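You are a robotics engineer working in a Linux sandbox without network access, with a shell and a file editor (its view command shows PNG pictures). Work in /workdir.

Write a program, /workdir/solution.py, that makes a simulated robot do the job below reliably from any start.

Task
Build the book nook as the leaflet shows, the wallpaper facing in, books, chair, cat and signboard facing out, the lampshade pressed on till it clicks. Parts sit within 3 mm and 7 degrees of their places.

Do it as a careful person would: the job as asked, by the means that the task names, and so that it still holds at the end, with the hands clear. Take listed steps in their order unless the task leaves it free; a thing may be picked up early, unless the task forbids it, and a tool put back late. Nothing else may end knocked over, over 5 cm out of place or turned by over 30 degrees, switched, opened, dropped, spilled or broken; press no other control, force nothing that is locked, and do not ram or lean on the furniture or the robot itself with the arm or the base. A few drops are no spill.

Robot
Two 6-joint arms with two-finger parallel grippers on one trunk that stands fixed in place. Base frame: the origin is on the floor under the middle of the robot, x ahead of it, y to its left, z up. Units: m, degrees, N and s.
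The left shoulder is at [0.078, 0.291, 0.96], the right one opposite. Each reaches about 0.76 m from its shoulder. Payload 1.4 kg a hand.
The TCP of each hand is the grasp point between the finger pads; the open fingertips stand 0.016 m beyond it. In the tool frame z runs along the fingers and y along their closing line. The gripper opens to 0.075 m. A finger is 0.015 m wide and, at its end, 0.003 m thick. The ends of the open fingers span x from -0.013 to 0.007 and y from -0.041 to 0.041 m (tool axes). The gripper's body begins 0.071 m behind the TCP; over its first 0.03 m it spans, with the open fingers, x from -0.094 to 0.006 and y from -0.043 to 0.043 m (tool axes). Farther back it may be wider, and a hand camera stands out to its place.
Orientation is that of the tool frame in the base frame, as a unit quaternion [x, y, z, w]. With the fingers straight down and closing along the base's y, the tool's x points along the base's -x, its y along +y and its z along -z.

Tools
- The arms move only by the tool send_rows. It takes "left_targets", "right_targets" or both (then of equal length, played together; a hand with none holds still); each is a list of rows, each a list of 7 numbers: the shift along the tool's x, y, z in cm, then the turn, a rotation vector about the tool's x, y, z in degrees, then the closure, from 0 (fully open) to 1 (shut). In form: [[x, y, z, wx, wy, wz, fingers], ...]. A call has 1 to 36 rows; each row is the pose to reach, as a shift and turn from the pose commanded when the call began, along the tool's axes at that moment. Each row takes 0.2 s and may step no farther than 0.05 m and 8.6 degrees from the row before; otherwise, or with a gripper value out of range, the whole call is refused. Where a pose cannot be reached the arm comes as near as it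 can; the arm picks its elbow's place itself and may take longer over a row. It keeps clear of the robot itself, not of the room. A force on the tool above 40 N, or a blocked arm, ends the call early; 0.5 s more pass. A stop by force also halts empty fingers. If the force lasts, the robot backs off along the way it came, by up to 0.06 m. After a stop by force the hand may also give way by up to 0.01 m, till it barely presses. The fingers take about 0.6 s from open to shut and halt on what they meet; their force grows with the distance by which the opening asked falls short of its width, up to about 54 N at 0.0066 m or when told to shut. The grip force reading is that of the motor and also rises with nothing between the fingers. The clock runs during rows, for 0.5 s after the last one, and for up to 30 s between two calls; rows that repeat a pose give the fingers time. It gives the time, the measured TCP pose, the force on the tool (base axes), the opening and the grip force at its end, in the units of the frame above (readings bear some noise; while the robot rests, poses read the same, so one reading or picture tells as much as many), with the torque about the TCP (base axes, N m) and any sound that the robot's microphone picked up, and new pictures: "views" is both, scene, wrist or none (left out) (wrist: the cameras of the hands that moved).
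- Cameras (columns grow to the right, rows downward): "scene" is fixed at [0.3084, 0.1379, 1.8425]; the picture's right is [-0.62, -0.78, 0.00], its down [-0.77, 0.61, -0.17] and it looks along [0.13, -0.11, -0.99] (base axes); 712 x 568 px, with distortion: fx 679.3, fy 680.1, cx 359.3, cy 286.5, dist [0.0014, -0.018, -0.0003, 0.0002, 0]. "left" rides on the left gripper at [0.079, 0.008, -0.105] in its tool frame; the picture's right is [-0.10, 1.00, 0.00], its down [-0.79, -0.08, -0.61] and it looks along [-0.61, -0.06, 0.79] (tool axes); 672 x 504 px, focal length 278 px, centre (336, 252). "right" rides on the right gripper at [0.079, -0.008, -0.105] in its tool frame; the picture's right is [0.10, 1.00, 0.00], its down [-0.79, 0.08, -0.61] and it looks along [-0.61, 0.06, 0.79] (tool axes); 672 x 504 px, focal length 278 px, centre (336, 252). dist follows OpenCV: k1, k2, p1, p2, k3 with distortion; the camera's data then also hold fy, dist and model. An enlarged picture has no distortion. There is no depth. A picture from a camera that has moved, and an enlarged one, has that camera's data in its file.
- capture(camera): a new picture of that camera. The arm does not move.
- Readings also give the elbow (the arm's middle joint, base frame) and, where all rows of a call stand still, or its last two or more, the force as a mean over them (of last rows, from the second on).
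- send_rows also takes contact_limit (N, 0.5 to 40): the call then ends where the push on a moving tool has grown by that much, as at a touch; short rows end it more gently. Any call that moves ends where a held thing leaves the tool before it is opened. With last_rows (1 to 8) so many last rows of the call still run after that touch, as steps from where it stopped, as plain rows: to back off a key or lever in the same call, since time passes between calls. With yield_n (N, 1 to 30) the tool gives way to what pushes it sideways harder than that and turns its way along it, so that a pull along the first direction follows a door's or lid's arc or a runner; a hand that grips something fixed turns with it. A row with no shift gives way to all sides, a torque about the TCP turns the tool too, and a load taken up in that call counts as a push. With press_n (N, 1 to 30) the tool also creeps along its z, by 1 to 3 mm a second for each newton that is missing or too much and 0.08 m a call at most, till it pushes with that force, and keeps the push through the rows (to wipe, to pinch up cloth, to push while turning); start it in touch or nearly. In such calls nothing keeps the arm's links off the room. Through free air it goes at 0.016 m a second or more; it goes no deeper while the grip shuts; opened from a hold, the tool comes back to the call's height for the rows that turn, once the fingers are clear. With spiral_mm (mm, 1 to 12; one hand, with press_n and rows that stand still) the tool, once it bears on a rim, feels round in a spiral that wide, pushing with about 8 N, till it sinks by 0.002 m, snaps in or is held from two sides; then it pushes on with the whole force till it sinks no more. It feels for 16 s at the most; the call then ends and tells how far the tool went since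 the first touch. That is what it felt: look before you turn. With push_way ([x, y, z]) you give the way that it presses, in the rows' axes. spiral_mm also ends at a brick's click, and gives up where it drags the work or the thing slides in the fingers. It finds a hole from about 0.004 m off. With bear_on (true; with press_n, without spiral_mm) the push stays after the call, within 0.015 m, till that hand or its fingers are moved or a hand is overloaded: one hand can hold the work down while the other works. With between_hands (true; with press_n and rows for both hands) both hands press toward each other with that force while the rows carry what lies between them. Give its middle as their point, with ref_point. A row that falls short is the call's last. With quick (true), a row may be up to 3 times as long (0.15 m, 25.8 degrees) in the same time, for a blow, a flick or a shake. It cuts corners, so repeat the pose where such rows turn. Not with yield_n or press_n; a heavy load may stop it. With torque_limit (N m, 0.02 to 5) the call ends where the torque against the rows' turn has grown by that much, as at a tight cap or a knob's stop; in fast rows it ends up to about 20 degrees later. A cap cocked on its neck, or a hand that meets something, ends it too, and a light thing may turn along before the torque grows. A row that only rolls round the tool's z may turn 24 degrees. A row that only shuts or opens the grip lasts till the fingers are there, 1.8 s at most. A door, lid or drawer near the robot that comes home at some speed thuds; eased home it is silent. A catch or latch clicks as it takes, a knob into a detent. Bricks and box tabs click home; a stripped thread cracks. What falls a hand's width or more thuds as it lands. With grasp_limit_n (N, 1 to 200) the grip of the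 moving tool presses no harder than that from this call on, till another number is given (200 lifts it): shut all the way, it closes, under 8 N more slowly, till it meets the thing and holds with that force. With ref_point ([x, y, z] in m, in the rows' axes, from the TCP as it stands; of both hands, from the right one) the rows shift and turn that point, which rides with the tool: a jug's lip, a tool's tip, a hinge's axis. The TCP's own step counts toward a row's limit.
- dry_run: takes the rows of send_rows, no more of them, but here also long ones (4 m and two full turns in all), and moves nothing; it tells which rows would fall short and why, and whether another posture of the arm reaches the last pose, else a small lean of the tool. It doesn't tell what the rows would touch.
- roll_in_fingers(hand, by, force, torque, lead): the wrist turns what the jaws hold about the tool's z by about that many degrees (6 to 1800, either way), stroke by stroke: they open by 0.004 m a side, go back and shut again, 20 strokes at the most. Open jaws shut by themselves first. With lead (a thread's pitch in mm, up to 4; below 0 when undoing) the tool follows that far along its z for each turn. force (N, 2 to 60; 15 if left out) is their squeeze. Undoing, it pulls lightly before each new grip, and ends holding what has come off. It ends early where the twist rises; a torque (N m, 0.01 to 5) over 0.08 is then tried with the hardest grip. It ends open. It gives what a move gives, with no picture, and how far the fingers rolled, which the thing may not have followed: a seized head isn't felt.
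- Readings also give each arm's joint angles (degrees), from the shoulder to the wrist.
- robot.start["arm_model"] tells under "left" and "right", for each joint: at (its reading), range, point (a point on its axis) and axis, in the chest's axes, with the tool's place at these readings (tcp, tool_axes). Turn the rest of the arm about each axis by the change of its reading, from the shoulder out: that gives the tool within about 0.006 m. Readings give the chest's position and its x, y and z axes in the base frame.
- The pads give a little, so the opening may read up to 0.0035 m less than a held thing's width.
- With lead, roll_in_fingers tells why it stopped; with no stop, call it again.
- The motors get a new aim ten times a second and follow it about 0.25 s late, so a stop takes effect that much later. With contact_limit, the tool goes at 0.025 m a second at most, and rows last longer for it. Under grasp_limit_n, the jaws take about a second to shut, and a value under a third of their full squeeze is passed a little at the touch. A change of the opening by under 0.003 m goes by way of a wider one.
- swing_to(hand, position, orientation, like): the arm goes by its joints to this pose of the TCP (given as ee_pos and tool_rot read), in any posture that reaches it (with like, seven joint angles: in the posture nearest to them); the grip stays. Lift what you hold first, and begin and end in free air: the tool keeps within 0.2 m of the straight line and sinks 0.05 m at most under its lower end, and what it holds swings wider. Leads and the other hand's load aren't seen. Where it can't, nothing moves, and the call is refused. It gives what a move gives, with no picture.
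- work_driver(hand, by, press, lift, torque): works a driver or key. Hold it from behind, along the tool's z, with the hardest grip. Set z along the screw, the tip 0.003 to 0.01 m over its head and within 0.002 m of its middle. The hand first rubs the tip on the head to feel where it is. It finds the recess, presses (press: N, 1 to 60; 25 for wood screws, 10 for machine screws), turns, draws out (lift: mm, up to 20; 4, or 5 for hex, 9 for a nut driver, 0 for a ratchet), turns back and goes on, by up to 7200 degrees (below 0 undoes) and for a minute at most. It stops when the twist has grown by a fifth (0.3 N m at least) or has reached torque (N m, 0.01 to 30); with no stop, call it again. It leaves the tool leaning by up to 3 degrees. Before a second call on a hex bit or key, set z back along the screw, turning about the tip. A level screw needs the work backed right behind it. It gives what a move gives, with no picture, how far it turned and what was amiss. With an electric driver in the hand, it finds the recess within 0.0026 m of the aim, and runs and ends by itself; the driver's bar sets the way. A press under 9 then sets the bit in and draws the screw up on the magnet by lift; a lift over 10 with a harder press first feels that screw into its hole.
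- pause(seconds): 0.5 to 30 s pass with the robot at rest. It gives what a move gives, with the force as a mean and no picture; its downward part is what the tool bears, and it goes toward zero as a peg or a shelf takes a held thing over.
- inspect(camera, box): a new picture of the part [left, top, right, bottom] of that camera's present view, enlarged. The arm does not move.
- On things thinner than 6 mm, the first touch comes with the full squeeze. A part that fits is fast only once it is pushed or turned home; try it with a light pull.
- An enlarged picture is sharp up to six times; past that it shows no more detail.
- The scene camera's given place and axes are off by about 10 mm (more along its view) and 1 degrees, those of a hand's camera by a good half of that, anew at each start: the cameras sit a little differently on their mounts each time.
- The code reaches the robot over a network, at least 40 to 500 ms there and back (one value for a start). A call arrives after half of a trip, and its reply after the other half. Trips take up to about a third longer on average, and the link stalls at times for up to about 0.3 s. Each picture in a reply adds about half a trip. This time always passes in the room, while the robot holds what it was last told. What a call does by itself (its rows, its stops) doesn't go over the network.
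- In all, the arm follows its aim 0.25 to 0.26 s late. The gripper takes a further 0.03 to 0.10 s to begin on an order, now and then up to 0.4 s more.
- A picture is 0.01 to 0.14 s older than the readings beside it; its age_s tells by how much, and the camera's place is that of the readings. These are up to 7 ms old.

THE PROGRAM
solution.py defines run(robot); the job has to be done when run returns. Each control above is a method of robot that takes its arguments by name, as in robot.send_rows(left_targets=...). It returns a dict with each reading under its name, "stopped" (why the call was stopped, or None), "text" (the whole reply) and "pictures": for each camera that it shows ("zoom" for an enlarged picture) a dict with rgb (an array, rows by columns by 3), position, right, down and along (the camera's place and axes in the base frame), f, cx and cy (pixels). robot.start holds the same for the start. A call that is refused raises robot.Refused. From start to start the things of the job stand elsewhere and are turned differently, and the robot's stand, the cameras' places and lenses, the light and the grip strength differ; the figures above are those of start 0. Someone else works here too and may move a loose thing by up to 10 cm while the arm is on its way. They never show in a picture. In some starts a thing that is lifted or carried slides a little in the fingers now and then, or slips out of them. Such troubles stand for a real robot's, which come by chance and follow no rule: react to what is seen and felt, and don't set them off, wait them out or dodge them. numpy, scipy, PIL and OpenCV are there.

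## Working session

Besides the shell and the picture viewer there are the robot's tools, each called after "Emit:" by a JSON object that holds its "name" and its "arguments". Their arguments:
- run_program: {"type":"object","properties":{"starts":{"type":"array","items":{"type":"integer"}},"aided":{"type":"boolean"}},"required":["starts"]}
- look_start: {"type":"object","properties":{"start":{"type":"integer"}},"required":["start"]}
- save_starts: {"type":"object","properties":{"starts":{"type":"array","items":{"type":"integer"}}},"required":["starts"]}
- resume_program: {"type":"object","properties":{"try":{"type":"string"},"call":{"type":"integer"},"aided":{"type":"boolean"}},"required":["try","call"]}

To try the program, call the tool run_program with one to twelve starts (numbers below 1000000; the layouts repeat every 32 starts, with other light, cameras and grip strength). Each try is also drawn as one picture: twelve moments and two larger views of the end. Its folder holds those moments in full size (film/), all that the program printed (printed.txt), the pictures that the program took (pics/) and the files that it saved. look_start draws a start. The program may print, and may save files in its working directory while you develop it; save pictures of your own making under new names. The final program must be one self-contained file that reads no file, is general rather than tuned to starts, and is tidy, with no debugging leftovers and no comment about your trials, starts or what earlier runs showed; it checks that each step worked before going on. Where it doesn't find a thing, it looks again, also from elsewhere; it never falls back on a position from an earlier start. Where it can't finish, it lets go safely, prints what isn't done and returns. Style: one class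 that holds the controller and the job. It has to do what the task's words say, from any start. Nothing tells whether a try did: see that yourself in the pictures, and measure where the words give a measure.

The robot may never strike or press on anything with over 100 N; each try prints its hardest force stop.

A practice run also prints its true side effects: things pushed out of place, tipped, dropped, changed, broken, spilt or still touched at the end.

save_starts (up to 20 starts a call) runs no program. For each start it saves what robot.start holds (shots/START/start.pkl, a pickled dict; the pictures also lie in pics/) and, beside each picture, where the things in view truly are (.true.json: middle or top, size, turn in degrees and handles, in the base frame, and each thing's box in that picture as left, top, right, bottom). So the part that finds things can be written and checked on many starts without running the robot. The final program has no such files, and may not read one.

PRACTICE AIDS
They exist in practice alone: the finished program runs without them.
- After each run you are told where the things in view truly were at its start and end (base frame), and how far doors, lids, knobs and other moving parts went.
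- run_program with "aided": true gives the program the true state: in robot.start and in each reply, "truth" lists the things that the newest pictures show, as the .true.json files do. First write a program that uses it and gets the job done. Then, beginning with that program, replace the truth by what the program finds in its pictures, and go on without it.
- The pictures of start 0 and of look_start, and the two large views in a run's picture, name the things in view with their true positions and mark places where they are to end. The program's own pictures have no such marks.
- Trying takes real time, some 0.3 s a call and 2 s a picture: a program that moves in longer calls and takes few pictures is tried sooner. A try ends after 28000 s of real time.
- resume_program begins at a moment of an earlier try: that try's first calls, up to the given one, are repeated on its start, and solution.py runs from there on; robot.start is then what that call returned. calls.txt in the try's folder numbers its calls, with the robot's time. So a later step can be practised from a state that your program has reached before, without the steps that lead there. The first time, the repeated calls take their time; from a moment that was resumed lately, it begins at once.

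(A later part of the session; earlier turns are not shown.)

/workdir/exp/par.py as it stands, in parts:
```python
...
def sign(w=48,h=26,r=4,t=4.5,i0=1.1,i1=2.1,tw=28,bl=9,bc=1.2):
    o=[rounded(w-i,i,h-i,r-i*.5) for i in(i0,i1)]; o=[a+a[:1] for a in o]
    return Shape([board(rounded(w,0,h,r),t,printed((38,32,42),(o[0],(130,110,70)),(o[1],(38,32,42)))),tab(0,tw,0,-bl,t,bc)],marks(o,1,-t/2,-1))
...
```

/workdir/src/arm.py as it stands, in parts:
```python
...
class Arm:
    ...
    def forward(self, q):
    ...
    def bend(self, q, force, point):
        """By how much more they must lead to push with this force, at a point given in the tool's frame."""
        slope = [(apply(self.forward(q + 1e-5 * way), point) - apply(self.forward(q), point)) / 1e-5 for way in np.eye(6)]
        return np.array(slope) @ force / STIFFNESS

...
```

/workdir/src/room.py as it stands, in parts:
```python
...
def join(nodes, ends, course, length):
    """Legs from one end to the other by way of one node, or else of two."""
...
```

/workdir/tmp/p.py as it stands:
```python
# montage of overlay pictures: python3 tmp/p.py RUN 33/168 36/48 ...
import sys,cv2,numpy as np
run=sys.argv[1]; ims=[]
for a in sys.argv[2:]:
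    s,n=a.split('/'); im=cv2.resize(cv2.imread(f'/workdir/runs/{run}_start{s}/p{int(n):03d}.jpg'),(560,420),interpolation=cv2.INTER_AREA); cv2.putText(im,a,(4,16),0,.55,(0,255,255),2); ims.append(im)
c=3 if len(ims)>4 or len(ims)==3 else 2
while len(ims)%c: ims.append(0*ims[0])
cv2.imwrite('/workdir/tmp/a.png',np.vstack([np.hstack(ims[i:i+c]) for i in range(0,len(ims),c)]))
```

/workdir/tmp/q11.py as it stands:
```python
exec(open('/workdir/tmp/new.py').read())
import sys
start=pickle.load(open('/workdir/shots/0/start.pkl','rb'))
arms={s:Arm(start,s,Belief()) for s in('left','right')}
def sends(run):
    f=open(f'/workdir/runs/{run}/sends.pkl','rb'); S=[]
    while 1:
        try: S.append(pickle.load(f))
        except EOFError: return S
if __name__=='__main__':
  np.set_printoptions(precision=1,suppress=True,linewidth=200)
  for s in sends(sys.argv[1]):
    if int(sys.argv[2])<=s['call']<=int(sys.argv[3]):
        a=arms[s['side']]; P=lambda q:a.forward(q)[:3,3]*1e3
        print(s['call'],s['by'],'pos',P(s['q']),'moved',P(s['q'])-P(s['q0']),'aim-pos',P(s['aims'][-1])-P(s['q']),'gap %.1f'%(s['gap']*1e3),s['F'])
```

```bash
cd /workdir; cat > tmp/q12.py <<'E'
exec(open('/workdir/tmp/q11.py').read().split("if __name__")[0])
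np.set_printoptions(precision=1,suppress=True,linewidth=200)
rows=[]
for d in sorted(glob.glob('/workdir/runs/0[23][17]_start*')):
    run=os.path.basename(d)
    if not os.path.exists(d+'/sends.pkl') or run<'027': continue
    S=sends(run); n=0
    for i,s in enumerate(S):
        if s['by'] in('relax','let_go'):
            a=arms[s['side']]; P=lambda q:a.forward(q)[:3,3]*1e3; m=P(s['q'])-P(s['q0']); n+=1
            rows.append((s['by'],m))
            if m[2]>2.2 or m[2]<-1 or np.hypot(*m[:2])>2.2: print(run,s['call'],s['by'],S[i-1]['by'],s['side'][0],s['load'] or S[i-1]['load'],'moved',m,'q',np.degrees(s['q'][1:4]),'dq',np.degrees(s['q']-s['q0']),'lag',np.degrees(s['lag'][1:4]),'fr',np.degrees(s['fr'][1:4]))
for by in('relax','let_go'):
    M=np.array([m for b,m in rows if b==by]); print(by,len(M),np.percentile(M[:,2],[5,50,95]),np.percentile(np.hypot(M[:,0],M[:,1]),[50,95]))
E
python3 tmp/q12.py | cut -c1-220
```

```text
027_start32 245 relax press r lamp stand moved [0.7 0.4 2.2] q [60.4 53.7 42.7] dq [-0.   0.3 -1.   0.9 -0.1 -0. ] lag [-0.  -0.1 -0. ] fr [0.6 0.4 0.4]
027_start34 326 let_go relax r armchair moved [-2.1 -0.8  0.1] q [54.8 80.   3.9] dq [ 0.1 -0.4  0.7 -0.2  0.1  0. ] lag [-0.1 -0.  -0.1] fr [0.8 0.5 0.5]
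027_start36 98 relax press l floor moved [ 1.1  2.  -0.7] q [51.1 77.6 30.5] dq [ 0.2  0.   0.1 -0.2 -0.2 -0.1] lag [-0.2  0.1 -0.1] fr [0.9 0.3 0.4]
027_start36 164 let_go relax r blue shelf moved [-2.6  0.5 -0.3] q [ 27.6 105.3  39. ] dq [ 0.4 -0.2  0.3 -0.2 -0.   0.4] lag [-0.1  0.  -0.2] fr [0.8 0.3 0.4]
027_start36 382 relax press l cat moved [ 0.6 -0.1  2.3] q [52.8 68.3 49.3] dq [-0.  -0.1 -0.4  0.4 -0.2  0.1] lag [-0.  -0.2  0.3] fr [0.9 0.6 0.4]
027_start36 388 relax press l cat moved [1.  0.2 2.4] q [53.  67.8 49.9] dq [ 0.  -0.2 -0.2  0.3 -0.2 -0.1] lag [-0.1 -0.2  0.3] fr [0.9 0.5 0.4]
027_start36 510 let_go relax l front beam moved [ 1.9  1.2 -1. ] q [27.3 95.4 35.3] dq [ 0.3  0.2 -0.  -0.2  0.1  0.2] lag [-0.4  0.  -0.1] fr [0.8 0.5 0.4]
027_start37 147 relax press r red shelf moved [0.1 1.5 2.4] q [64.7 48.1 60.4] dq [ 0.1  0.1 -0.7  0.5  0.  -0. ] lag [ 0.  -0.2  0. ] fr [0.9 0.7 0.5]
027_start42 184 relax press r green shelf moved [ 1.3 -1.9  0. ] q [54.9 60.9 62.3] dq [-0.2  0.   0.   0.   0.2  0. ] lag [-0.1 -0.1 -0. ] fr [0.8 0.4 0.4]
027_start42 186 let_go relax r green shelf moved [-0.7 -1.9 -1.3] q [54.8 61.3 61.7] dq [-0.1 -0.7  1.6 -1.2  0.1  0.1] lag [-0.1 -0.1 -0. ] fr [0.8 0.4 0.4]
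027_start42 308 let_go relax r armchair moved [-1.3 -2.1 -0.6] q [41.8 94.5 39.9] dq [-0.  -0.4  0.9 -0.6  0.1 -0. ] lag [-0.2 -0.1  0.1] fr [0.9 0.6 0.4]
027_start42 377 let_go relax r footstool moved [-1.2 -2.2 -0.1] q [42.1 92.6 42.8] dq [-0.  -0.4  0.8 -0.3  0.1  0.1] lag [ 0.  -0.3  0.3] fr [0.7 0.5 0.4]
027_start42 397 let_go relax r table leg moved [-2.  -1.9 -0.6] q [58.  63.8 57.7] dq [ 0.1 -0.5  1.1 -0.5  0.1  0.1] lag [-0.  -0.2  0.1] fr [1.  0.7 0.5]
027_start42 421 let_go relax r table disc moved [-1.8 -1.7 -0. ] q [57.7 61.1 61.5] dq [ 0.1 -0.6  1.2 -0.5  0.1  0.1] lag [ 0.  -0.4  0.3] fr [1.  0.6 0.5]
027_start42 805 relax press l cat moved [1.7 0.4 2.3] q [ 30.5 108.7  28.1] dq [ 0.2 -0.2 -0.3  0.3  0.1  0. ] lag [-0.  -0.3  0.3] fr [0.8 0.6 0.5]
027_start42 817 relax press l cat moved [0.5 0.2 2.2] q [36.1 99.1 40.2] dq [ 0.1 -0.4  0.2 -0.1  0.2 -0. ] lag [-0.  -0.4  0.3] fr [0.9 0.7 0.5]
027_start42 853 relax press l cat moved [0.5 0.2 2.2] q [37.9 97.5 42.6] dq [ 0.2 -0.3 -0.1  0.2  0.2  0.1] lag [ 0.  -0.2 -0.1] fr [0.9 0.6 0.4]
027_start42 867 relax press l cat moved [ 0.3 -0.7  2.3] q [37.7 98.  41.8] dq [ 0.1 -0.2 -0.1  0.2  0.4  0.1] lag [ 0.  -0.1 -0.2] fr [1.  0.8 0.7]
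027_start42 1007 relax press l clock wall moved [-0.1  3.2 -0.3] q [45.  67.3 49. ] dq [ 0.2 -0.   0.2 -0.1 -0.5  0.1] lag [ 0.1 -0.5  0.5] fr [1.  0.8 0.4]
027_start42 1010 relax press l clock wall moved [0.6 3.  0.6] q [47.8 62.4 53.2] dq [ 0.2  0.2 -0.4  0.4 -0.3  0.3] lag [ 0.1 -0.5  0.5] fr [1.  0.8 0.4]
027_start42 1032 let_go relax r window wall moved [-2.1 -1.2 -0.5] q [ 17.7 124.   -9.6] dq [-0.  -0.4  0.6 -0.2  0.  -0. ] lag [ 0.1 -0.5  0.1] fr [0.6 0.5 0.4]
031_start65 244 relax press r lampshade moved [3.2 2.  4.5] q [32.5 98.8 16.5] dq [ 0.1 -0.3 -0.2 -0.4  0.1  0.1] lag [-0.2 -0.   0. ] fr [0.8 0.5 0.4]
031_start65 245 let_go relax r lampshade moved [-1.5 -0.8 -1.6] q [32.5 99.1 16.5] dq [ 0.   0.   0.3 -0.   0.1  0. ] lag [-0.2 -0.   0. ] fr [0.8 0.5 0.4]
031_start65 606 let_go relax l back beam moved [-0.2  1.9 -1.4] q [48.5 55.  53.6] dq [ 0.1 -0.1  0.5 -0.1  0.   0.3] lag [-0.4 -0.2 -0.1] fr [0.8 0.4 0.5]
031_start65 625 let_go relax l front beam moved [-0.4  1.7 -1.5] q [40.6 67.3 57.4] dq [ 0.1 -0.2  0.6 -0.2  0.   0.2] lag [-0.2 -0.2 -0. ] fr [0.8 0.5 0.5]
031_start66 226 let_go relax r lamp stand moved [ 0.1 -0.5 -1.3] q [56.9 58.7 45.8] dq [-0.   0.1  0.1 -0.2  0.  -0. ] lag [ 0.2 -0.3  0.1] fr [0.9 0.8 0.5]
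031_start66 244 relax relax r lampshade moved [1.5 0.6 3.2] q [54.6 55.3 51.6] dq [-0.   0.1 -0.8  0.5  0.1 -0.1] lag [-0.  -0.3  0.2] fr [0.8 0.1 0.2]
031_start69 191 let_go relax r green shelf moved [-1.1 -2.5 -1.6] q [59.3 53.4 54.4] dq [-0.1 -0.7  1.6 -0.9 -0.1 -0.1] lag [-0.1 -0.3  0.1] fr [1.  0.9 0.8]
031_start74 481 relax press r teapot moved [-0.3 -0.9  3.2] q [59.7 52.1 77.5] dq [ 0.  -0.3 -0.1  0.5  0.1 -0.1] lag [ 0.1 -0.4  0.5] fr [0.6 0.2 0.4]
031_start74 570 relax press r teapot moved [-0.7 -2.3  1.1] q [59.7 52.7 77.5] dq [-0.   0.  -0.2  0.8  0.2  0. ] lag [ 0.4 -0.8  0.8] fr [0.9 0.5 0.5]
031_start74 594 relax press r teapot moved [-0.3 -2.5  0.5] q [60.3 51.7 78.3] dq [-0.1 -0.3  0.5  0.1  0.2 -0.1] lag [ 0.5 -0.8  0.8] fr [1.1 0.8 0.6]
relax 449 [-0.3  0.9  1.8] [0.7 1.7]
let_go 198 [-0.8 -0.1  0.6] [0.8 2.1]
```

```bash
cd /workdir; cat > tmp/q13.py <<'E'
exec(open('/workdir/tmp/q11.py').read().split("if __name__")[0])
np.set_printoptions(precision=2,suppress=True,linewidth=200)
for s in sends(sys.argv[1]):
    if int(sys.argv[2])<=s['call']<=int(sys.argv[3]):
        a=arms[s['side']]; q=s['q']; e=np.degrees(s['aims'][-1]-q); t=np.degrees(a.bend(q,-np.array(s['F']),np.zeros(3)))
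        last=np.degrees(s['aims'][-1]-(s['aims'][-2] if len(s['aims'])>1 else s['a0']))
        print(s['call'],s['by'][:7].ljust(7),len(s['aims']),'q3 %.0f'%np.degrees(q[2]),'err',e[1:4],'byF',t[1:3],'hidden',(t-e)[1:3],'last step',last[1:4],'min q3 %.0f'%np.degrees(s['aims'][:,2].min()))
E
python3 tmp/q13.py 031_start66 205 272
```

```text
205 press   7 q3 59 err [0.33 1.16 1.12] byF [1.46 2.11] hidden [1.13 0.95] last step [1.18 0.74 1.63] min q3 54
206 relax   2 q3 59 err [-0.05 -0.05 -0.04] byF [-0.1   0.16] hidden [-0.05  0.21] last step [-0.16 -0.68 -0.58] min q3 59
208 let_go  1 q3 59 err [-0.05 -0.07 -0.02] byF [ 0.11 -0.04] hidden [0.16 0.03] last step [0. 0. 0.] min q3 59
209 go      6 q3 53 err [-0.2  -1.37  0.86] byF [-1.61 -1.43] hidden [-1.41 -0.06] last step [ 0.   -0.94  0.94] min q3 52
211 follow  16 q3 116 err [ 0.9   0.52 -0.26] byF [0.71 0.55] hidden [-0.19  0.03] last step [ 2.39  1.23 -1.68] min q3 54
213 go      7 q3 120 err [0.79 0.03 0.02] byF [0.61 0.51] hidden [-0.18  0.48] last step [ 0.7   0.33 -0.98] min q3 116
215 go      4 q3 119 err [-0.82 -0.57  0.41] byF [-0.54 -0.37] hidden [0.28 0.21] last step [-0.04 -0.21  0.16] min q3 118
216 take    1 q3 119 err [-0.79 -0.41  0.21] byF [-0.16 -0.22] hidden [0.63 0.19] last step [0. 0. 0.] min q3 118
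217 go      6 q3 116 err [-0.73 -0.82  0.42] byF [-0.71 -0.51] hidden [0.02 0.32] last step [-0.41 -0.29  0.68] min q3 116
219 follow  12 q3 64 err [ 1.04 -0.86 -0.35] byF [-1.39 -2.68] hidden [-2.43 -1.82] last step [ 0.93 -0.64 -1.18] min q3 63
221 go      5 q3 62 err [ 1.16 -1.42  0.8 ] byF [-0.84 -1.67] hidden [-2.   -0.25] last step [ 0.57 -0.55  0.29] min q3 60
223 press   7 q3 59 err [ 2.22 -0.99  1.66] byF [ 0.4  -0.38] hidden [-1.82  0.61] last step [1.09 0.62 0.68] min q3 57
224 relax   2 q3 59 err [ 0.16 -0.18  0.11] byF [ 0.2  -0.22] hidden [ 0.04 -0.04] last step [-1.03  0.32 -0.76] min q3 58
226 let_go  1 q3 59 err [ 0.16 -0.35  0.27] byF [0.86 1.13] hidden [0.69 1.48] last step [0. 0. 0.] min q3 58
227 go      7 q3 51 err [-1.53  0.34 -0.16] byF [-0.82 -0.64] hidden [ 0.71 -0.98] last step [-0.12 -0.86  0.98] min q3 51
229 follow  12 q3 74 err [ 1.09 -0.31 -0.02] byF [ 0.16 -0.12] hidden [-0.93  0.19] last step [ 0.63  0.69 -1.31] min q3 49
231 go      6 q3 75 err [ 1.14 -0.17 -0.28] byF [1.44 0.44] hidden [0.3  0.61] last step [ 0.45  0.11 -0.6 ] min q3 74
233 go      4 q3 75 err [ 1.15 -0.62 -0.92] byF [-0.14 -1.41] hidden [-1.29 -0.79] last step [ 0.08 -0.09 -0.06] min q3 74
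234 take    1 q3 75 err [ 1.1  -0.53 -0.77] byF [ 0.33 -0.79] hidden [-0.78 -0.27] last step [0. 0. 0.] min q3 74
235 go      6 q3 74 err [-0.87 -0.91  0.31] byF [-0.93 -0.73] hidden [-0.06  0.18] last step [-0.31 -0.21  0.51] min q3 73
237 follow  12 q3 39 err [ 0.37  0.84 -0.85] byF [0.81 0.8 ] hidden [ 0.44 -0.04] last step [ 0.3   0.44 -1.25] min q3 39
239 go      5 q3 50 err [-0.6  -0.6   0.37] byF [1.2 2.1] hidden [1.8 2.7] last step [-0.58  1.63 -1.31] min q3 39
241 press   7 q3 56 err [-0.02  0.37  1.14] byF [0.55 0.34] hidden [ 0.57 -0.02] last step [1.09 0.63 0.7 ] min q3 49
242 relax   2 q3 56 err [-0.01 -0.06 -0.13] byF [-1.32 -1.98] hidden [-1.31 -1.92] last step [ 0.   -0.34 -0.49] min q3 56
244 relax   2 q3 55 err [-0.08  0.52 -0.36] byF [-1.11 -1.82] hidden [-1.03 -2.34] last step [-0.01 -0.15  0.17] min q3 56
245 let_go  1 q3 55 err [-0.    0.35 -0.01] byF [0.72 1.05] hidden [0.72 0.69] last step [0. 0. 0.] min q3 56
246 go      6 q3 51 err [-0.56 -1.65  1.08] byF [-1.08 -0.93] hidden [-0.52  0.72] last step [-0.02 -0.82  0.85] min q3 50
248 follow  29 q3 117 err [ 0.43  0.5  -0.4 ] byF [-0.27 -1.  ] hidden [-0.7 -1.5] last step [ 2.3   0.68 -1.45] min q3 48
250 go      7 q3 121 err [0.58 0.18 0.02] byF [ 0.33 -0.09] hidden [-0.25 -0.27] last step [ 0.67  0.35 -1.01] min q3 117
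252 go      4 q3 121 err [-0.58  0.27 -0.1 ] byF [0.25 0.8 ] hidden [0.83 0.53] last step [-0.04  0.14 -0.09] min q3 120
253 take    1 q3 121 err [-0.61  0.27 -0.15] byF [0.4  0.81] hidden [1.01 0.54] last step [0. 0. 0.] min q3 121
254 go      6 q3 118 err [-1.25 -0.1   0.  ] byF [-0.72 -0.65] hidden [ 0.53 -0.55] last step [-0.47 -0.22  0.67] min q3 118
256 follow  22 q3 101 err [ 0.51  0.58 -0.51] byF [0.18 0.07] hidden [-0.33 -0.5 ] last step [ 0.34  0.19 -0.5 ] min q3 100
258 press   7 q3 102 err [ 0.87 -0.06 -0.27] byF [ 0.11 -0.7 ] hidden [-0.76 -0.64] last step [ 0.36  0.18 -0.29] min q3 101
259 relax   2 q3 102 err [-0.21 -0.01 -0.32] byF [-0.51 -1.37] hidden [-0.3  -1.36] last step [-0.52 -0.07  0.17] min q3 102
260 let_go  1 q3 102 err [-0.22  0.05 -0.02] byF [-0.1  -0.46] hidden [ 0.13 -0.51] last step [0. 0. 0.] min q3 102
261 go      7 q3 99 err [-0.88 -0.16  0.17] byF [-0.4   0.02] hidden [0.48 0.18] last step [-0.49 -0.35  0.83] min q3 99
263 follow  15 q3 158 err [ 0.75  0.62 -1.02] byF [1.07 1.08] hidden [0.32 0.46] last step [ 1.81  0.4  -2.15] min q3 98
265 go      7 q3 159 err [ 1.13  0.19 -1.07] byF [1.11 0.66] hidden [-0.02  0.46] last step [ 1.87  0.01 -1.92] min q3 158
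267 go      4 q3 159 err [ 0.84 -0.32 -1.23] byF [0.44 0.14] hidden [-0.4   0.47] last step [ 0.09 -0.08 -0.26] min q3 158
268 take    1 q3 159 err [ 0.86 -0.19 -1.14] byF [ 0.28 -0.07] hidden [-0.58  0.12] last step [0. 0. 0.] min q3 158
269 go      5 q3 158 err [-0.72 -0.28 -0.03] byF [-1.06 -1.02] hidden [-0.34 -0.73] last step [-1.52 -0.11  1.61] min q3 158
271 follow  25 q3 110 err [ 0.57  0.23 -0.33] byF [0.5  0.43] hidden [-0.07  0.2 ] last step [ 1.09  0.3  -1.38] min q3 105
```

```bash
cd /workdir; cat > tmp/q14.py <<'E'
exec(open('/workdir/tmp/q11.py').read().split("if __name__")[0])
np.set_printoptions(precision=2,suppress=True,linewidth=200)
for d in sorted(glob.glob('/workdir/runs/0[23][17]_start*')):
    run=os.path.basename(d)
    if not os.path.exists(d+'/sends.pkl') or run<'027': continue
    S=sends(run)
    for side in('left','right'):
        X=[(np.degrees(s['aims'][-1]-s['q']),np.sign(s['aims'][-1]-s['aims'][-3]),np.degrees(s['q']-s['q0']),np.degrees(arms[side].bend(s['q'],-np.array(s['F']),np.zeros(3))),np.degrees(s['q'][2])) for s in S if s['side']==side and s['by']=='go']
        out=[]
        for j in(1,2,3):
            e=np.array([(x[0][j],np.sign(x[2][j]),x[4]) for x in X if abs(x[2][j])>1])
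            if len(e)<6: continue
            c=np.linalg.lstsq(np.c_[np.ones(len(e)),e[:,1]],e[:,0],rcond=None)[0]; r=e[:,0]-c[0]-c[1]*e[:,1]
            out.append(f'J{j+1} lag {c[0]:5.2f} fr {c[1]:4.2f} sd {r.std():.2f} (near {r[e[:,2]<65].std():.2f} far {r[e[:,2]>=65].std():.2f})')
        print(run,side[0],len(X),' | '.join(out),'hid %.2f'%np.std([(x[3]-x[0])[2] for x in X]))
E
python3 tmp/q14.py 2>/dev/null
```

```text
027_start32 l 197 J2 lag -0.34 fr 0.78 sd 0.44 (near 1.01 far 0.17) | J3 lag -0.03 fr 0.53 sd 0.64 (near 1.25 far 0.30) | J4 lag  0.13 fr 0.50 sd 0.41 (near 0.71 far 0.27) hid 0.85
027_start32 r 26 J2 lag -0.21 fr 0.88 sd 0.23 (near 0.34 far 0.16) | J3 lag  0.13 fr 0.47 sd 0.45 (near 0.67 far 0.30) | J4 lag -0.17 fr 0.47 sd 0.35 (near 0.43 far 0.27) hid 0.70
027_start34 l 60 J2 lag -0.08 fr 0.86 sd 0.19 (near 0.21 far 0.19) | J3 lag -0.17 fr 0.52 sd 0.30 (near 0.41 far 0.24) | J4 lag  0.02 fr 0.41 sd 0.25 (near 0.31 far 0.22) hid 0.62
027_start34 r 47 J2 lag -0.17 fr 0.89 sd 0.18 (near 0.27 far 0.13) | J3 lag -0.04 fr 0.50 sd 0.29 (near 0.40 far 0.21) | J4 lag -0.07 fr 0.49 sd 0.31 (near 0.30 far 0.31) hid 0.52
027_start36 l 64 J2 lag -0.22 fr 0.87 sd 0.24 (near 0.18 far 0.24) | J3 lag -0.09 fr 0.56 sd 0.33 (near 0.26 far 0.34) | J4 lag  0.07 fr 0.49 sd 0.30 (near 0.24 far 0.31) hid 0.68
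027_start36 r 55 J2 lag -0.17 fr 0.91 sd 0.27 (near 0.32 far 0.21) | J3 lag  0.02 fr 0.53 sd 0.37 (near 0.43 far 0.31) | J4 lag -0.01 fr 0.49 sd 0.28 (near 0.29 far 0.26) hid 0.85
027_start37 l 7 J4 lag  0.17 fr 0.56 sd 0.18 (near 0.00 far 0.17) hid 1.32
027_start37 r 55 J2 lag -0.11 fr 0.96 sd 0.30 (near 0.34 far 0.24) | J3 lag -0.28 fr 0.50 sd 0.49 (near 0.57 far 0.37) | J4 lag  0.07 fr 0.51 sd 0.38 (near 0.40 far 0.37) hid 0.75
027_start39 l 56 J2 lag -0.05 fr 0.84 sd 0.20 (near 0.26 far 0.17) | J3 lag -0.21 fr 0.63 sd 0.26 (near 0.36 far 0.21) | J4 lag  0.07 fr 0.52 sd 0.25 (near 0.29 far 0.24) hid 0.81
027_start39 r 89 J2 lag -0.11 fr 0.93 sd 0.24 (near 0.29 far 0.18) | J3 lag -0.09 fr 0.59 sd 0.39 (near 0.46 far 0.29) | J4 lag -0.05 fr 0.48 sd 0.36 (near 0.38 far 0.34) hid 0.77
027_start42 l 194 J2 lag -0.06 fr 0.87 sd 0.18 (near 0.27 far 0.16) | J3 lag -0.19 fr 0.59 sd 0.30 (near 0.65 far 0.26) | J4 lag  0.11 fr 0.47 sd 0.30 (near 0.45 far 0.29) hid 0.58
027_start42 r 100 J2 lag -0.02 fr 0.86 sd 0.24 (near 0.29 far 0.22) | J3 lag -0.25 fr 0.54 sd 0.46 (near 0.65 far 0.38) | J4 lag  0.12 fr 0.43 sd 0.36 (near 0.43 far 0.32) hid 0.74
031_start65 l 61 J2 lag -0.08 fr 0.89 sd 0.24 (near 0.33 far 0.20) | J3 lag -0.31 fr 0.57 sd 0.51 (near 0.70 far 0.32) | J4 lag  0.08 fr 0.48 sd 0.39 (near 0.51 far 0.30) hid 0.97
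031_start65 r 84 J2 lag -0.20 fr 0.87 sd 0.18 (near 0.21 far 0.17) | J3 lag  0.01 fr 0.56 sd 0.33 (near 0.36 far 0.31) | J4 lag -0.04 fr 0.49 sd 0.30 (near 0.28 far 0.31) hid 0.69
031_start66 l 19 J2 lag  0.01 fr 0.82 sd 0.26 (near 0.16 far 0.29) | J3 lag -0.37 fr 0.37 sd 0.43 (near 0.29 far 0.41) | J4 lag  0.15 fr 0.34 sd 0.32 (near 0.22 far 0.35) hid 0.89
031_start66 r 46 J2 lag -0.04 fr 0.92 sd 0.31 (near 0.39 far 0.26) | J3 lag -0.25 fr 0.56 sd 0.53 (near 0.69 far 0.36) | J4 lag -0.01 fr 0.48 sd 0.42 (near 0.47 far 0.35) hid 0.67
031_start69 l 137 J2 lag -0.24 fr 0.79 sd 0.24 (near 0.20 far 0.25) | J3 lag  0.13 fr 0.56 sd 0.38 (near 0.36 far 0.39) | J4 lag -0.09 fr 0.45 sd 0.29 (near 0.32 far 0.27) hid 0.80
031_start69 r 124 J2 lag -0.17 fr 0.97 sd 0.22 (near 0.24 far 0.20) | J3 lag -0.15 fr 0.64 sd 0.42 (near 0.54 far 0.30) | J4 lag  0.08 fr 0.54 sd 0.33 (near 0.37 far 0.29) hid 0.79
031_start74 l 25 J2 lag -0.16 fr 0.93 sd 0.22 (near 0.29 far 0.18) | J3 lag -0.10 fr 0.50 sd 0.27 (near 0.01 far 0.24) | J4 lag -0.03 fr 0.55 sd 0.34 (near 0.43 far 0.28) hid 0.59
031_start74 r 181 J2 lag  0.15 fr 0.93 sd 0.38 (near 0.40 far 0.18) | J3 lag -0.53 fr 0.56 sd 0.68 (near 0.73 far 0.25) | J4 lag  0.36 fr 0.43 sd 0.49 (near 0.51 far 0.24) hid 1.07
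```

```bash
cd /workdir; grep -n "look p\|WATCH\|TROUBLE\|> take\|> mount\|set_down" runs/031_start74/log.txt | sed -n '/take right teapot/,$p' | cut -c1-170 | head -90
```

```text
476:> take right teapot lean 30 head 45 skew 0 [ 429.3 -187.5  740.1  -10.6] t660 c378 cpu45
482:> mount teapot gap 15.2 in hand [ -1.7   0.2 -22.  -12.1  28.8 -44.3] t674 c386 cpu45
490:    look p155 teapot before [-1.4  0.9 22.6  1.  -0.7 -0.1] after [-1.5  1.2 20.3  1.  -0.8 -0.4] 
498:    look p156 teapot before [-1.7  0.  10.1 -0.3 -1.2  0.2] after [-1.1 -0.   9.2 -0.4 -1.3  0.1] UNSEEN
506:    look p157 teapot before [ 1.8 -0.6  5.4  0.  -0.1  0.1] after [ 2.2 -1.3  3.8 -0.  -0.3  0.1] UNSEEN
514:    look p158 teapot before [-0.5 -0.9  8.9 -0.7 -1.2 -0. ] after [ 0.3 -0.5  7.9 -0.8 -1.4 -0.1] UNSEEN
522:    look p159 teapot before [ 2.4  0.3  5.4  0.  -0.1  0. ] after [ 2.8 -0.3  3.9  0.1 -0.3  0. ] UNSEEN
523:    WATCH p159 teapot before [ 2.3 -0.9 18.5  0.1 -0.2  0.1] after [ 2.3 -0.9 18.5  0.1 -0.2  0.1]
531:    look p160 teapot before [ 0.5 -1.1  9.7 -0.7 -1.4 -0. ] after [ 1.6 -0.8  8.3 -0.7 -1.4 -0.1] UNSEEN
539:    look p161 teapot before [ 1.7  0.2  5.3  0.1  0.2 -0.1] after [ 2.4 -0.5  3.9  0.1  0.1  0. ] UNSEEN
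547:    look p162 teapot before [-1.2 -2.6  8.  -0.9 -1.5  0.2] after [-0.4 -3.1  6.6 -0.9 -1.7  0.1] UNSEEN
555:    look p163 teapot before [ 0.8 -2.4  8.7 -0.9 -1.9  0. ] after [ 2.4 -2.4  6.1 -1.  -2.2 -0. ] UNSEEN
563:    look p164 teapot before [-0.5 -2.1  9.3 -0.6 -1.3  0.1] after [ 0.9 -2.8  7.2 -0.7 -1.6  0.1] UNSEEN
571:    look p165 teapot before [ 0.7 -3.4  4.9 -0.1 -0.3  0.2] after [ 1.9 -2.9  4.  -0.1 -0.4  0.1] UNSEEN
579:    look p166 teapot before [ 3.2  0.3  8.5 -1.  -2.2  0.1] after [ 4.2  0.9  7.6 -1.1 -2.3 -0.1] UNSEEN
587:    look p167 teapot before [ 2.8 -1.3  8.5 -0.9 -2.1 -0. ] after [ 4.1 -1.6  6.5 -1.  -2.3 -0.1] UNSEEN
595:    look p168 teapot before [ 1.1  0.5  9.2 -0.8 -1.7  0. ] after [ 2.5  0.1  7.3 -0.9 -1.9 -0.1] UNSEEN
603:    look p169 teapot before [ 1.9  0.3  4.8  0.  -0.  -0.1] after [ 3.   0.3  4.2  0.1 -0.2 -0.1] UNSEEN
604:    WATCH p169 teapot before [ 3.6 -1.8 20.3 -0.  -0.3  0.1] after [ 3.6 -1.8 20.3 -0.  -0.3  0.1]
612:    look p170 teapot before [ 1.5 -0.5 10.7 -0.8 -1.3 -0.2] after [ 2.4 -0.7  9.9 -0.8 -1.4 -0.3] UNSEEN
620:    look p171 teapot before [ 0.9  0.1  8.2 -0.7 -1.6  0. ] after [ 2.1 -0.9  6.1 -0.8 -1.9  0.2] UNSEEN
628:    look p172 teapot before [ 0.8 -1.2  8.1 -0.9 -1.3 -0.2] after [ 2.6 -1.1  6.4 -1.  -1.6 -0.3] UNSEEN
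636:    look p173 teapot before [ 2.   1.2  5.   0.1 -0.3 -0.1] after [ 2.7  0.3  3.9 -0.  -0.4  0.1] UNSEEN
644:    look p174 teapot before [-1.5 -3.3  9.6 -1.  -1.8  0.2] after [-0.7 -3.3  9.1 -0.9 -1.9  0.1] UNSEEN
652:    look p175 teapot before [-1.1 -3.9  5.1  0.1  0.   0.3] after [ 0.2 -3.2  4.2  0.  -0.2  0.1] UNSEEN
660:    look p176 teapot before [ 2.8  1.3  8.4 -0.7 -1.6 -0.1] after [ 3.2  0.8  7.7 -0.8 -1.7 -0. ] UNSEEN
668:    look p177 teapot before [1.6 2.2 5.9 0.1 0.2 0.1] after [2.3 2.4 5.3 0.1 0.1 0.1] UNSEEN
669:!! TROUBLE the teapot does not go into its seat t767 c455 p177
672:> mount teapot gap 15.1 in hand [ -1.8   0.5 -22.3 -12.3  28.7 -44.3] t778 c459 cpu61
680:    look p179 teapot before [ 3.4 -0.1 22.4  0.6 -1.7  0.2] after [ 4.3 -1.3 21.5  0.7 -1.7  0.2] UNSEEN
681:    WATCH p179 teapot before [ 4.3 -1.3 21.5  0.7 -1.7  0.2] after [ 4.3 -1.3 21.5  0.7 -1.7  0.2]
689:    look p180 teapot before [ 2.2 -0.   8.9 -0.5 -1.9 -0.1] after [ 2.7 -0.   8.5 -0.5 -1.9 -0. ] UNSEEN
697:    look p181 teapot before [ 2.4  0.2  9.  -0.8 -1.9 -0. ] after [ 2.9 -0.6  7.7 -0.8 -2.1 -0. ] UNSEEN
705:    look p182 teapot before [ 0.7 -1.3 10.5 -0.9 -1.8 -0.1] after [ 1.9 -1.   9.2 -0.9 -2.  -0.1] UNSEEN
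713:    look p183 teapot before [ 0.9 -0.   4.7  0.  -0.1  0.3] after [ 1.5 -0.2  4.1 -0.  -0.3  0.3] UNSEEN
721:    look p184 teapot before [ 0.9  1.1 10.3 -0.9 -1.7  0. ] after [ 1.7  1.2  9.7 -0.9 -1.7  0. ] UNSEEN
729:    look p185 teapot before [ 0.4  0.3  7.9 -0.8 -1.7 -0. ] after [ 1.5 -0.   6.6 -0.9 -1.9 -0. ] UNSEEN
737:    look p186 teapot before [ 0.6  1.1  7.2  0.1 -0.4  0.1] after [ 1.   0.7  6.7  0.1 -0.5  0.1] UNSEEN
738:    WATCH p186 teapot before [ 4.  -1.5 19.5 -0.3 -1.3  0.2] after [ 4.  -1.5 19.5 -0.3 -1.3  0.2]
746:    look p187 teapot before [ 2.1 -0.6 11.4 -0.8 -1.6  0. ] after [ 2.6 -0.6 11.3 -0.8 -1.7 -0.1] UNSEEN
754:    look p188 teapot before [ 1.4 -0.4  8.4 -0.9 -1.9  0. ] after [ 2.4 -1.2  7.3 -1.  -2.2  0.1] UNSEEN
762:    look p189 teapot before [ 1.1 -0.3  8.7 -0.8 -1.7  0. ] after [ 2.  -0.8  7.3 -0.9 -1.9  0.1] UNSEEN
770:    look p190 teapot before [ 2.2 -0.4  5.7 -0.1 -0.2  0.1] after [ 2.7 -0.5  5.2 -0.  -0.2  0.1] UNSEEN
778:    look p191 teapot before [-0.3 -1.3  8.8 -0.8 -1.6  0.2] after [ 0.9 -0.9  8.3 -0.9 -1.7  0.1] UNSEEN
786:    look p192 teapot before [-0.7 -3.3  7.2 -0.8 -1.7  0.3] after [ 1.1 -2.3  6.2 -0.8 -1.9  0.1] UNSEEN
794:    look p193 teapot before [ 0.9 -0.9  8.5 -0.8 -1.7 -0.1] after [ 1.4 -2.4  7.1 -0.9 -2.   0. ] UNSEEN
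802:    look p194 teapot before [ 1.2 -2.7  4.8 -0.3 -0.7  0.1] after [ 1.5 -2.2  4.8 -0.2 -0.6  0.1] UNSEEN
810:    look p195 teapot before [ 2.2  1.   9.4 -0.9 -2.  -0.1] after [ 2.7  1.1  9.2 -0.9 -2.  -0. ] UNSEEN
818:    look p196 teapot before [ 2.5  1.8  5.6  0.  -0.3 -0. ] after [ 2.9  1.5  5.1 -0.  -0.4  0. ] UNSEEN
819:    WATCH p196 teapot before [ 3.9 -0.5 18.9 -0.4 -1.1  0.1] after [ 3.9 -0.5 18.9 -0.4 -1.1  0.1]
827:    look p197 teapot before [ 2.3  0.1  7.9 -0.8 -1.7 -0.1] after [ 2.9 -0.2  7.8 -0.8 -1.8 -0.1] UNSEEN
835:    look p198 teapot before [ 0.6 -0.1  9.5 -0.8 -1.8 -0.1] after [ 1.1 -0.9  8.2 -0.9 -1.9 -0. ] UNSEEN
843:    look p199 teapot before [ 1.1 -0.4  4.6  0.1 -0.3 -0. ] after [ 1.7 -0.7  4.1  0.1 -0.3  0.1] UNSEEN
851:    look p200 teapot before [-0.9 -2.1  9.7 -0.8 -1.5  0.1] after [-0.2 -2.2  9.2 -0.8 -1.6  0.1] UNSEEN
859:    look p201 teapot before [-1.9 -1.9  8.5 -0.8 -1.6  0. ] after [-1.  -3.   7.3 -0.8 -1.9  0. ] UNSEEN
867:    look p202 teapot before [-2.  -2.9  4.9  0.1 -0.   0.1] after [-1.2 -2.4  4.1  0.1 -0.2  0.1] UNSEEN
875:    look p203 teapot before [ 5.1  0.4 10.  -0.8 -1.9  0. ] after [ 5.2  0.3 10.  -0.9 -2.   0. ] UNSEEN
883:    look p204 teapot before [ 2.3  2.   9.7 -0.7 -1.5 -0. ] after [ 3.4  1.6  8.7 -0.7 -1.6 -0. ] UNSEEN
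891:    look p205 teapot before [ 2.5  2.8  4.4  0.1  0.1 -0.1] after [2.9 2.2 4.  0.1 0.1 0. ] UNSEEN
892:!! TROUBLE the teapot does not go into its seat t893 c541 p205
895:> mount teapot gap 14.9 in hand [ -1.9   0.5 -22.2 -12.3  28.7 -44.3] t904 c545 cpu80
903:    look p207 teapot before [ 2.6 -0.1 20.9  0.5 -1.8  0. ] after [ 4.6  0.6 19.3 -0.6 -1.6  0.8] 
911:    look p208 teapot before [ 4.1 -1.2  8.  -0.9 -2.3  0.4] after [ 4.3 -1.6  8.2 -1.  -2.2  0.4] UNSEEN
919:    look p209 teapot before [ 3.1 -0.1  8.2 -0.8 -1.8 -0.1] after [ 4.  -0.4  7.3 -0.9 -1.9 -0.1] UNSEEN
927:    look p210 teapot before [ 2.4 -1.6  9.5 -0.9 -2.2  0.4] after [ 3.6 -1.5  8.3 -0.9 -2.3  0.4] UNSEEN
935:    look p211 teapot before [ 2.  -1.9  3.4 -0.2 -0.5  0.2] after [ 2.7 -1.6  3.1 -0.3 -0.5  0.2] UNSEEN
943:    look p212 teapot before [ 2.6 -0.1 10.2 -0.8 -1.7 -0. ] after [ 3.3  0.3  9.8  0.  -1.5 -0.7] 
951:    look p213 teapot before [ 2.9  0.2  8.4 -0.9 -2.  -0.3] after [ 4.2  0.9  7.2 -0.8 -2.1 -0.4] UNSEEN
959:    look p214 teapot before [ 1.2 -0.5  8.  -0.7 -1.8 -0.2] after [ 1.9 -0.9  6.9 -0.8 -1.9 -0.2] UNSEEN
967:    look p215 teapot before [ 2.7 -1.4  3.7 -0.1 -0.3 -0. ] after [ 3.1 -1.3  3.5 -0.  -0.3  0.2] UNSEEN
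968:    WATCH p215 teapot before [ 5.9 -3.7 19.9 -0.4 -1.   0.3] after [ 5.9 -3.7 19.9 -0.4 -1.   0.3]
976:    look p216 teapot before [ 3.2 -0.2  7.9 -1.  -1.9 -0.2] after [ 3.9  0.3  7.9 -0.9 -1.8 -0.3] UNSEEN
984:    look p217 teapot before [ 2.8 -1.2  7.  -1.  -2.1 -0.2] after [ 3.6 -1.7  5.9 -1.  -2.2 -0.2] UNSEEN
992:    look p218 teapot before [ 3.4 -1.3  6.7 -0.9 -2.  -0.1] after [ 4.1 -1.6  5.7 -1.  -2.1 -0.2] UNSEEN
1000:    look p219 teapot before [ 3.3 -1.   3.1 -0.2 -0.6  0.1] after [ 3.8 -0.6  3.  -0.1 -0.7  0.1] UNSEEN
1008:    look p220 teapot before [ 2.6 -2.3  4.6 -0.9 -2.2  0.1] after [ 3.4 -2.   4.4 -0.9 -2.3  0.1] UNSEEN
1016:    look p221 teapot before [-0.1 -1.4  7.5 -0.8 -1.8  0. ] after [ 0.6 -2.   6.5 -0.9 -2.   0. ] UNSEEN
1024:    look p222 teapot before [ 0.1  0.3  7.7 -0.8 -1.6 -0. ] after [ 1.   0.3  6.9 -0.8 -1.7 -0.1] UNSEEN
1032:    look p223 teapot before [ 2.6 -1.6  3.1 -0.  -0.7 -0. ] after [ 3.4 -1.   3.1 -0.  -0.8 -0.1] UNSEEN
1040:    look p224 teapot before [ 3.5  1.   8.2 -0.7 -2.1 -0. ] after [ 3.8  1.4  8.1 -0.7 -2.1 -0.1] UNSEEN
1048:    look p225 teapot before [ 3.3  0.   8.  -0.9 -2.  -0.1] after [ 3.6 -0.6  7.2 -1.  -2.1 -0. ] UNSEEN
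1056:    look p226 teapot before [ 2.7  0.2  7.1 -0.9 -1.9 -0.1] after [ 3.8  0.3  6.3 -0.9 -2.1 -0.1] UNSEEN
1064:    look p227 teapot before [ 3.8  0.9  3.   0.1 -0.2 -0.2] after [ 4.3  0.5  3.1  0.1 -0.4 -0.1] UNSEEN
1065:    WATCH p227 teapot before [ 4.  -0.2 23.2 -0.  -0.6  0. ] after [ 4.  -0.2 23.2 -0.  -0.6  0. ]
1073:    look p228 teapot before [ 2.3 -0.1  6.9 -0.8 -1.8 -0.2] after [ 2.7 -0.5  6.6 -0.8 -1.8 -0.2] UNSEEN
1081:    look p229 teapot before [-1.1 -1.5  9.4 -0.5 -1.4 -0.1] after [ 0.3 -1.3  8.9 -0.6 -1.5 -0.2] UNSEEN
1089:    look p230 teapot before [ 0.5 -0.8  3.5 -0.1 -0.2  0.2] after [ 1.2 -0.6  3.  -0.1 -0.4  0.3] UNSEEN
1097:    look p231 teapot before [-0.7 -2.   8.2 -0.8 -1.7  0.3] after [-0.2 -2.4  8.  -0.8 -1.7  0.3] UNSEEN
1105:    look p232 teapot before [-2.4 -2.   9.1 -0.5 -1.2  0.1] after [-1.7 -2.2  8.3 -0.6 -1.3  0.1] UNSEEN
1113:    look p233 teapot before [-0.1 -3.4  3.2 -0.1 -0.3  0.2] after [ 0.8 -2.9  3.  -0.  -0.4  0.2] UNSEEN
```

```bash
cd /workdir; sed -n 476,510p runs/031_start74/log.txt | cut -c1-170;  python3 tmp/p.py 031 74/153 74/154 74/155 74/156 74/157 74/165
```

```text
> take right teapot lean 30 head 45 skew 0 [ 429.3 -187.5  740.1  -10.6] t660 c378 cpu45
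      fit p152 r teapot 0.21 n255 d [ 1.2 -1.7 -0.8 -0.1  0.   1. ] sd [2.  1.8 1.1 0.2 0.2 0.5] 0.0s
      fit p152 r teapot 0.40 n237 d [ 1.7 -1.5  0.   0.  -0.  14.4] sd [5.4 5.3 1.1 0.2 0.2 4. ] 0.0s
      fit p153 r teapot 0.35 n283 d [ 0.9 -0.6 -0.4 -0.1  0.  -0.1] sd [1.6 1.2 1.  0.1 0.2 0.5] 0.0s
      fit p154 r teapot 0.66 n156 d [ 3.3  3.7 -1.3 -0.4  0.3 -0.5] sd [1.8 1.5 1.1 1.  1.1 1. ] 0.0s
      fit p154 r teapot 0.56 n246 d [ 3.9  4.5 -1.9 -1.2  1.2 11.9] sd [3.1 2.9 2.7 6.1 6.1 3.2] 0.1s
> mount teapot gap 15.2 in hand [ -1.7   0.2 -22.  -12.1  28.8 -44.3] t674 c386 cpu45
      fit p155 r floor 0.71 n509 d [ 0.6 -0.   2.1  0.   0.1  0.2] sd [1.3 1.2 1.  0.2 0.2 0.2] 0.1s
      fit p155 r floor 0.73 n511 d [ 0.5 -0.1  2.1  0.   0.2  0.4] sd [4.2 4.2 1.  0.2 0.2 2. ] 0.1s
      fit p155 r floor 0.73 n512 d [ 0.5 -0.1  2.1  0.   0.2  0.4] sd [20.  20.   1.   0.2  0.2  6. ] 0.2s
      fit p155 r table disc 0.65 n149 d [-0.08  0.08  0.43  0.26  0.34  0.01] sd [0.28 0.21 0.25 0.39 0.36 0.11] 0.0s
      fit p155 r table disc 0.64 n149 d [-0.17  0.11  0.35  0.42  0.48  0.01] sd [0.6 0.5 0.3 2.5 0.4 0.5] 0.0s
      fit p155 r teapot 0.62 n88 d [ 0.8  1.  -0.8 -0.1  0.  -0.2] sd [0.5 0.5 0.4 0.5 0.5 0.6] 0.0s
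      fit p155 r teapot 0.66 n76 d [ 1.3  1.5 -1.2 -1.1  0.9 -1.8] sd [2.5 2.6 2.5 6.  6.  3.1] 0.0s
    look p155 teapot before [-1.4  0.9 22.6  1.  -0.7 -0.1] after [-1.5  1.2 20.3  1.  -0.8 -0.4] 
      fit p156 r floor 0.67 n476 d [-0.6  0.   1.2  0.1  0.1  0.3] sd [0.9 0.9 0.9 0.1 0.2 0.2] 0.1s
      fit p156 r floor 0.66 n481 d [-0.6 -0.   1.2  0.1  0.2  0.4] sd [4.1 4.1 0.9 0.1 0.2 2. ] 0.1s
      fit p156 r floor 0.66 n482 d [-0.6 -0.   1.2  0.1  0.2  0.4] sd [20.  20.   0.9  0.1  0.2  6. ] 0.2s
      fit p156 r table disc 0.53 n127 d [ 0.14 -0.01  0.23 -0.08  0.1   0.01] sd [0.26 0.18 0.22 0.28 0.26 0.1 ] 0.0s
      fit p156 r table disc 0.52 n127 d [ 0.28 -0.06  0.32 -0.33 -0.02 -0.06] sd [0.6 0.5 0.3 2.5 0.3 0.5] 0.0s
      fit p156 r teapot 0.49 n85 d [ 0.5  0.6 -0.5  0.2  0.   0. ] sd [0.4 0.4 0.3 0.5 0.5 0.5] 0.0s
      fit p156 r teapot 0.52 n71 d [ 0.7  1.2 -1.  -1.   2.  -1.2] sd [2.5 2.5 2.5 6.  6.  3. ] 0.0s
    look p156 teapot before [-1.7  0.  10.1 -0.3 -1.2  0.2] after [-1.1 -0.   9.2 -0.4 -1.3  0.1] UNSEEN
      fit p157 r floor 0.61 n478 d [-0.1  0.9  1.9  0.1  0.2 -0. ] sd [1.3 1.2 1.1 0.2 0.2 0.3] 0.1s
      fit p157 r floor 0.61 n481 d [-0.1  0.9  1.9  0.1  0.2 -0. ] sd [4.2 4.2 1.1 0.2 0.2 2. ] 0.1s
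      fit p157 r floor 0.61 n479 d [-0.1  0.9  1.9  0.1  0.2  0. ] sd [20.  20.   1.1  0.2  0.2  6. ] 0.2s
      fit p157 r table disc 0.47 n114 d [ 0.01 -0.07  0.36 -0.05 -0.3  -0.01] sd [0.26 0.19 0.22 0.28 0.27 0.12] 0.0s
      fit p157 r table disc 0.48 n113 d [ 0.06 -0.08  0.39  0.1  -0.35  0.03] sd [0.6 0.5 0.3 2.5 0.3 0.5] 0.0s
      fit p157 r teapot 0.28 n90 d [ 0.27  0.36 -0.33 -0.06 -0.23 -0.04] sd [0.4 0.5 0.3 0.5 0.5 0.5] 0.0s
      fit p157 r teapot 0.33 n82 d [ 0.5  0.8 -0.5  0.   0.3  0. ] sd [2.5 2.5 2.5 6.  6.  3. ] 0.0s
    look p157 teapot before [ 1.8 -0.6  5.4  0.  -0.1  0.1] after [ 2.2 -1.3  3.8 -0.  -0.3  0.1] UNSEEN
      fit p158 r floor 0.64 n478 d [-0.5  0.1  1.4  0.   0.2  0.1] sd [1.1 0.9 1.  0.2 0.2 0.2] 0.1s
      fit p158 r floor 0.64 n475 d [-0.6  0.1  1.4  0.   0.2  0.1] sd [4.2 4.1 1.  0.2 0.2 2. ] 0.1s
      fit p158 r floor 0.64 n478 d [-0.6  0.1  1.4  0.   0.2  0.2] sd [20.  20.   1.   0.2  0.2  6. ] 0.2s
      fit p158 r table disc 0.44 n124 d [ 0.03 -0.18  0.32 -0.16 -0.15 -0.01] sd [0.26 0.19 0.23 0.28 0.27 0.11] 0.0s
```

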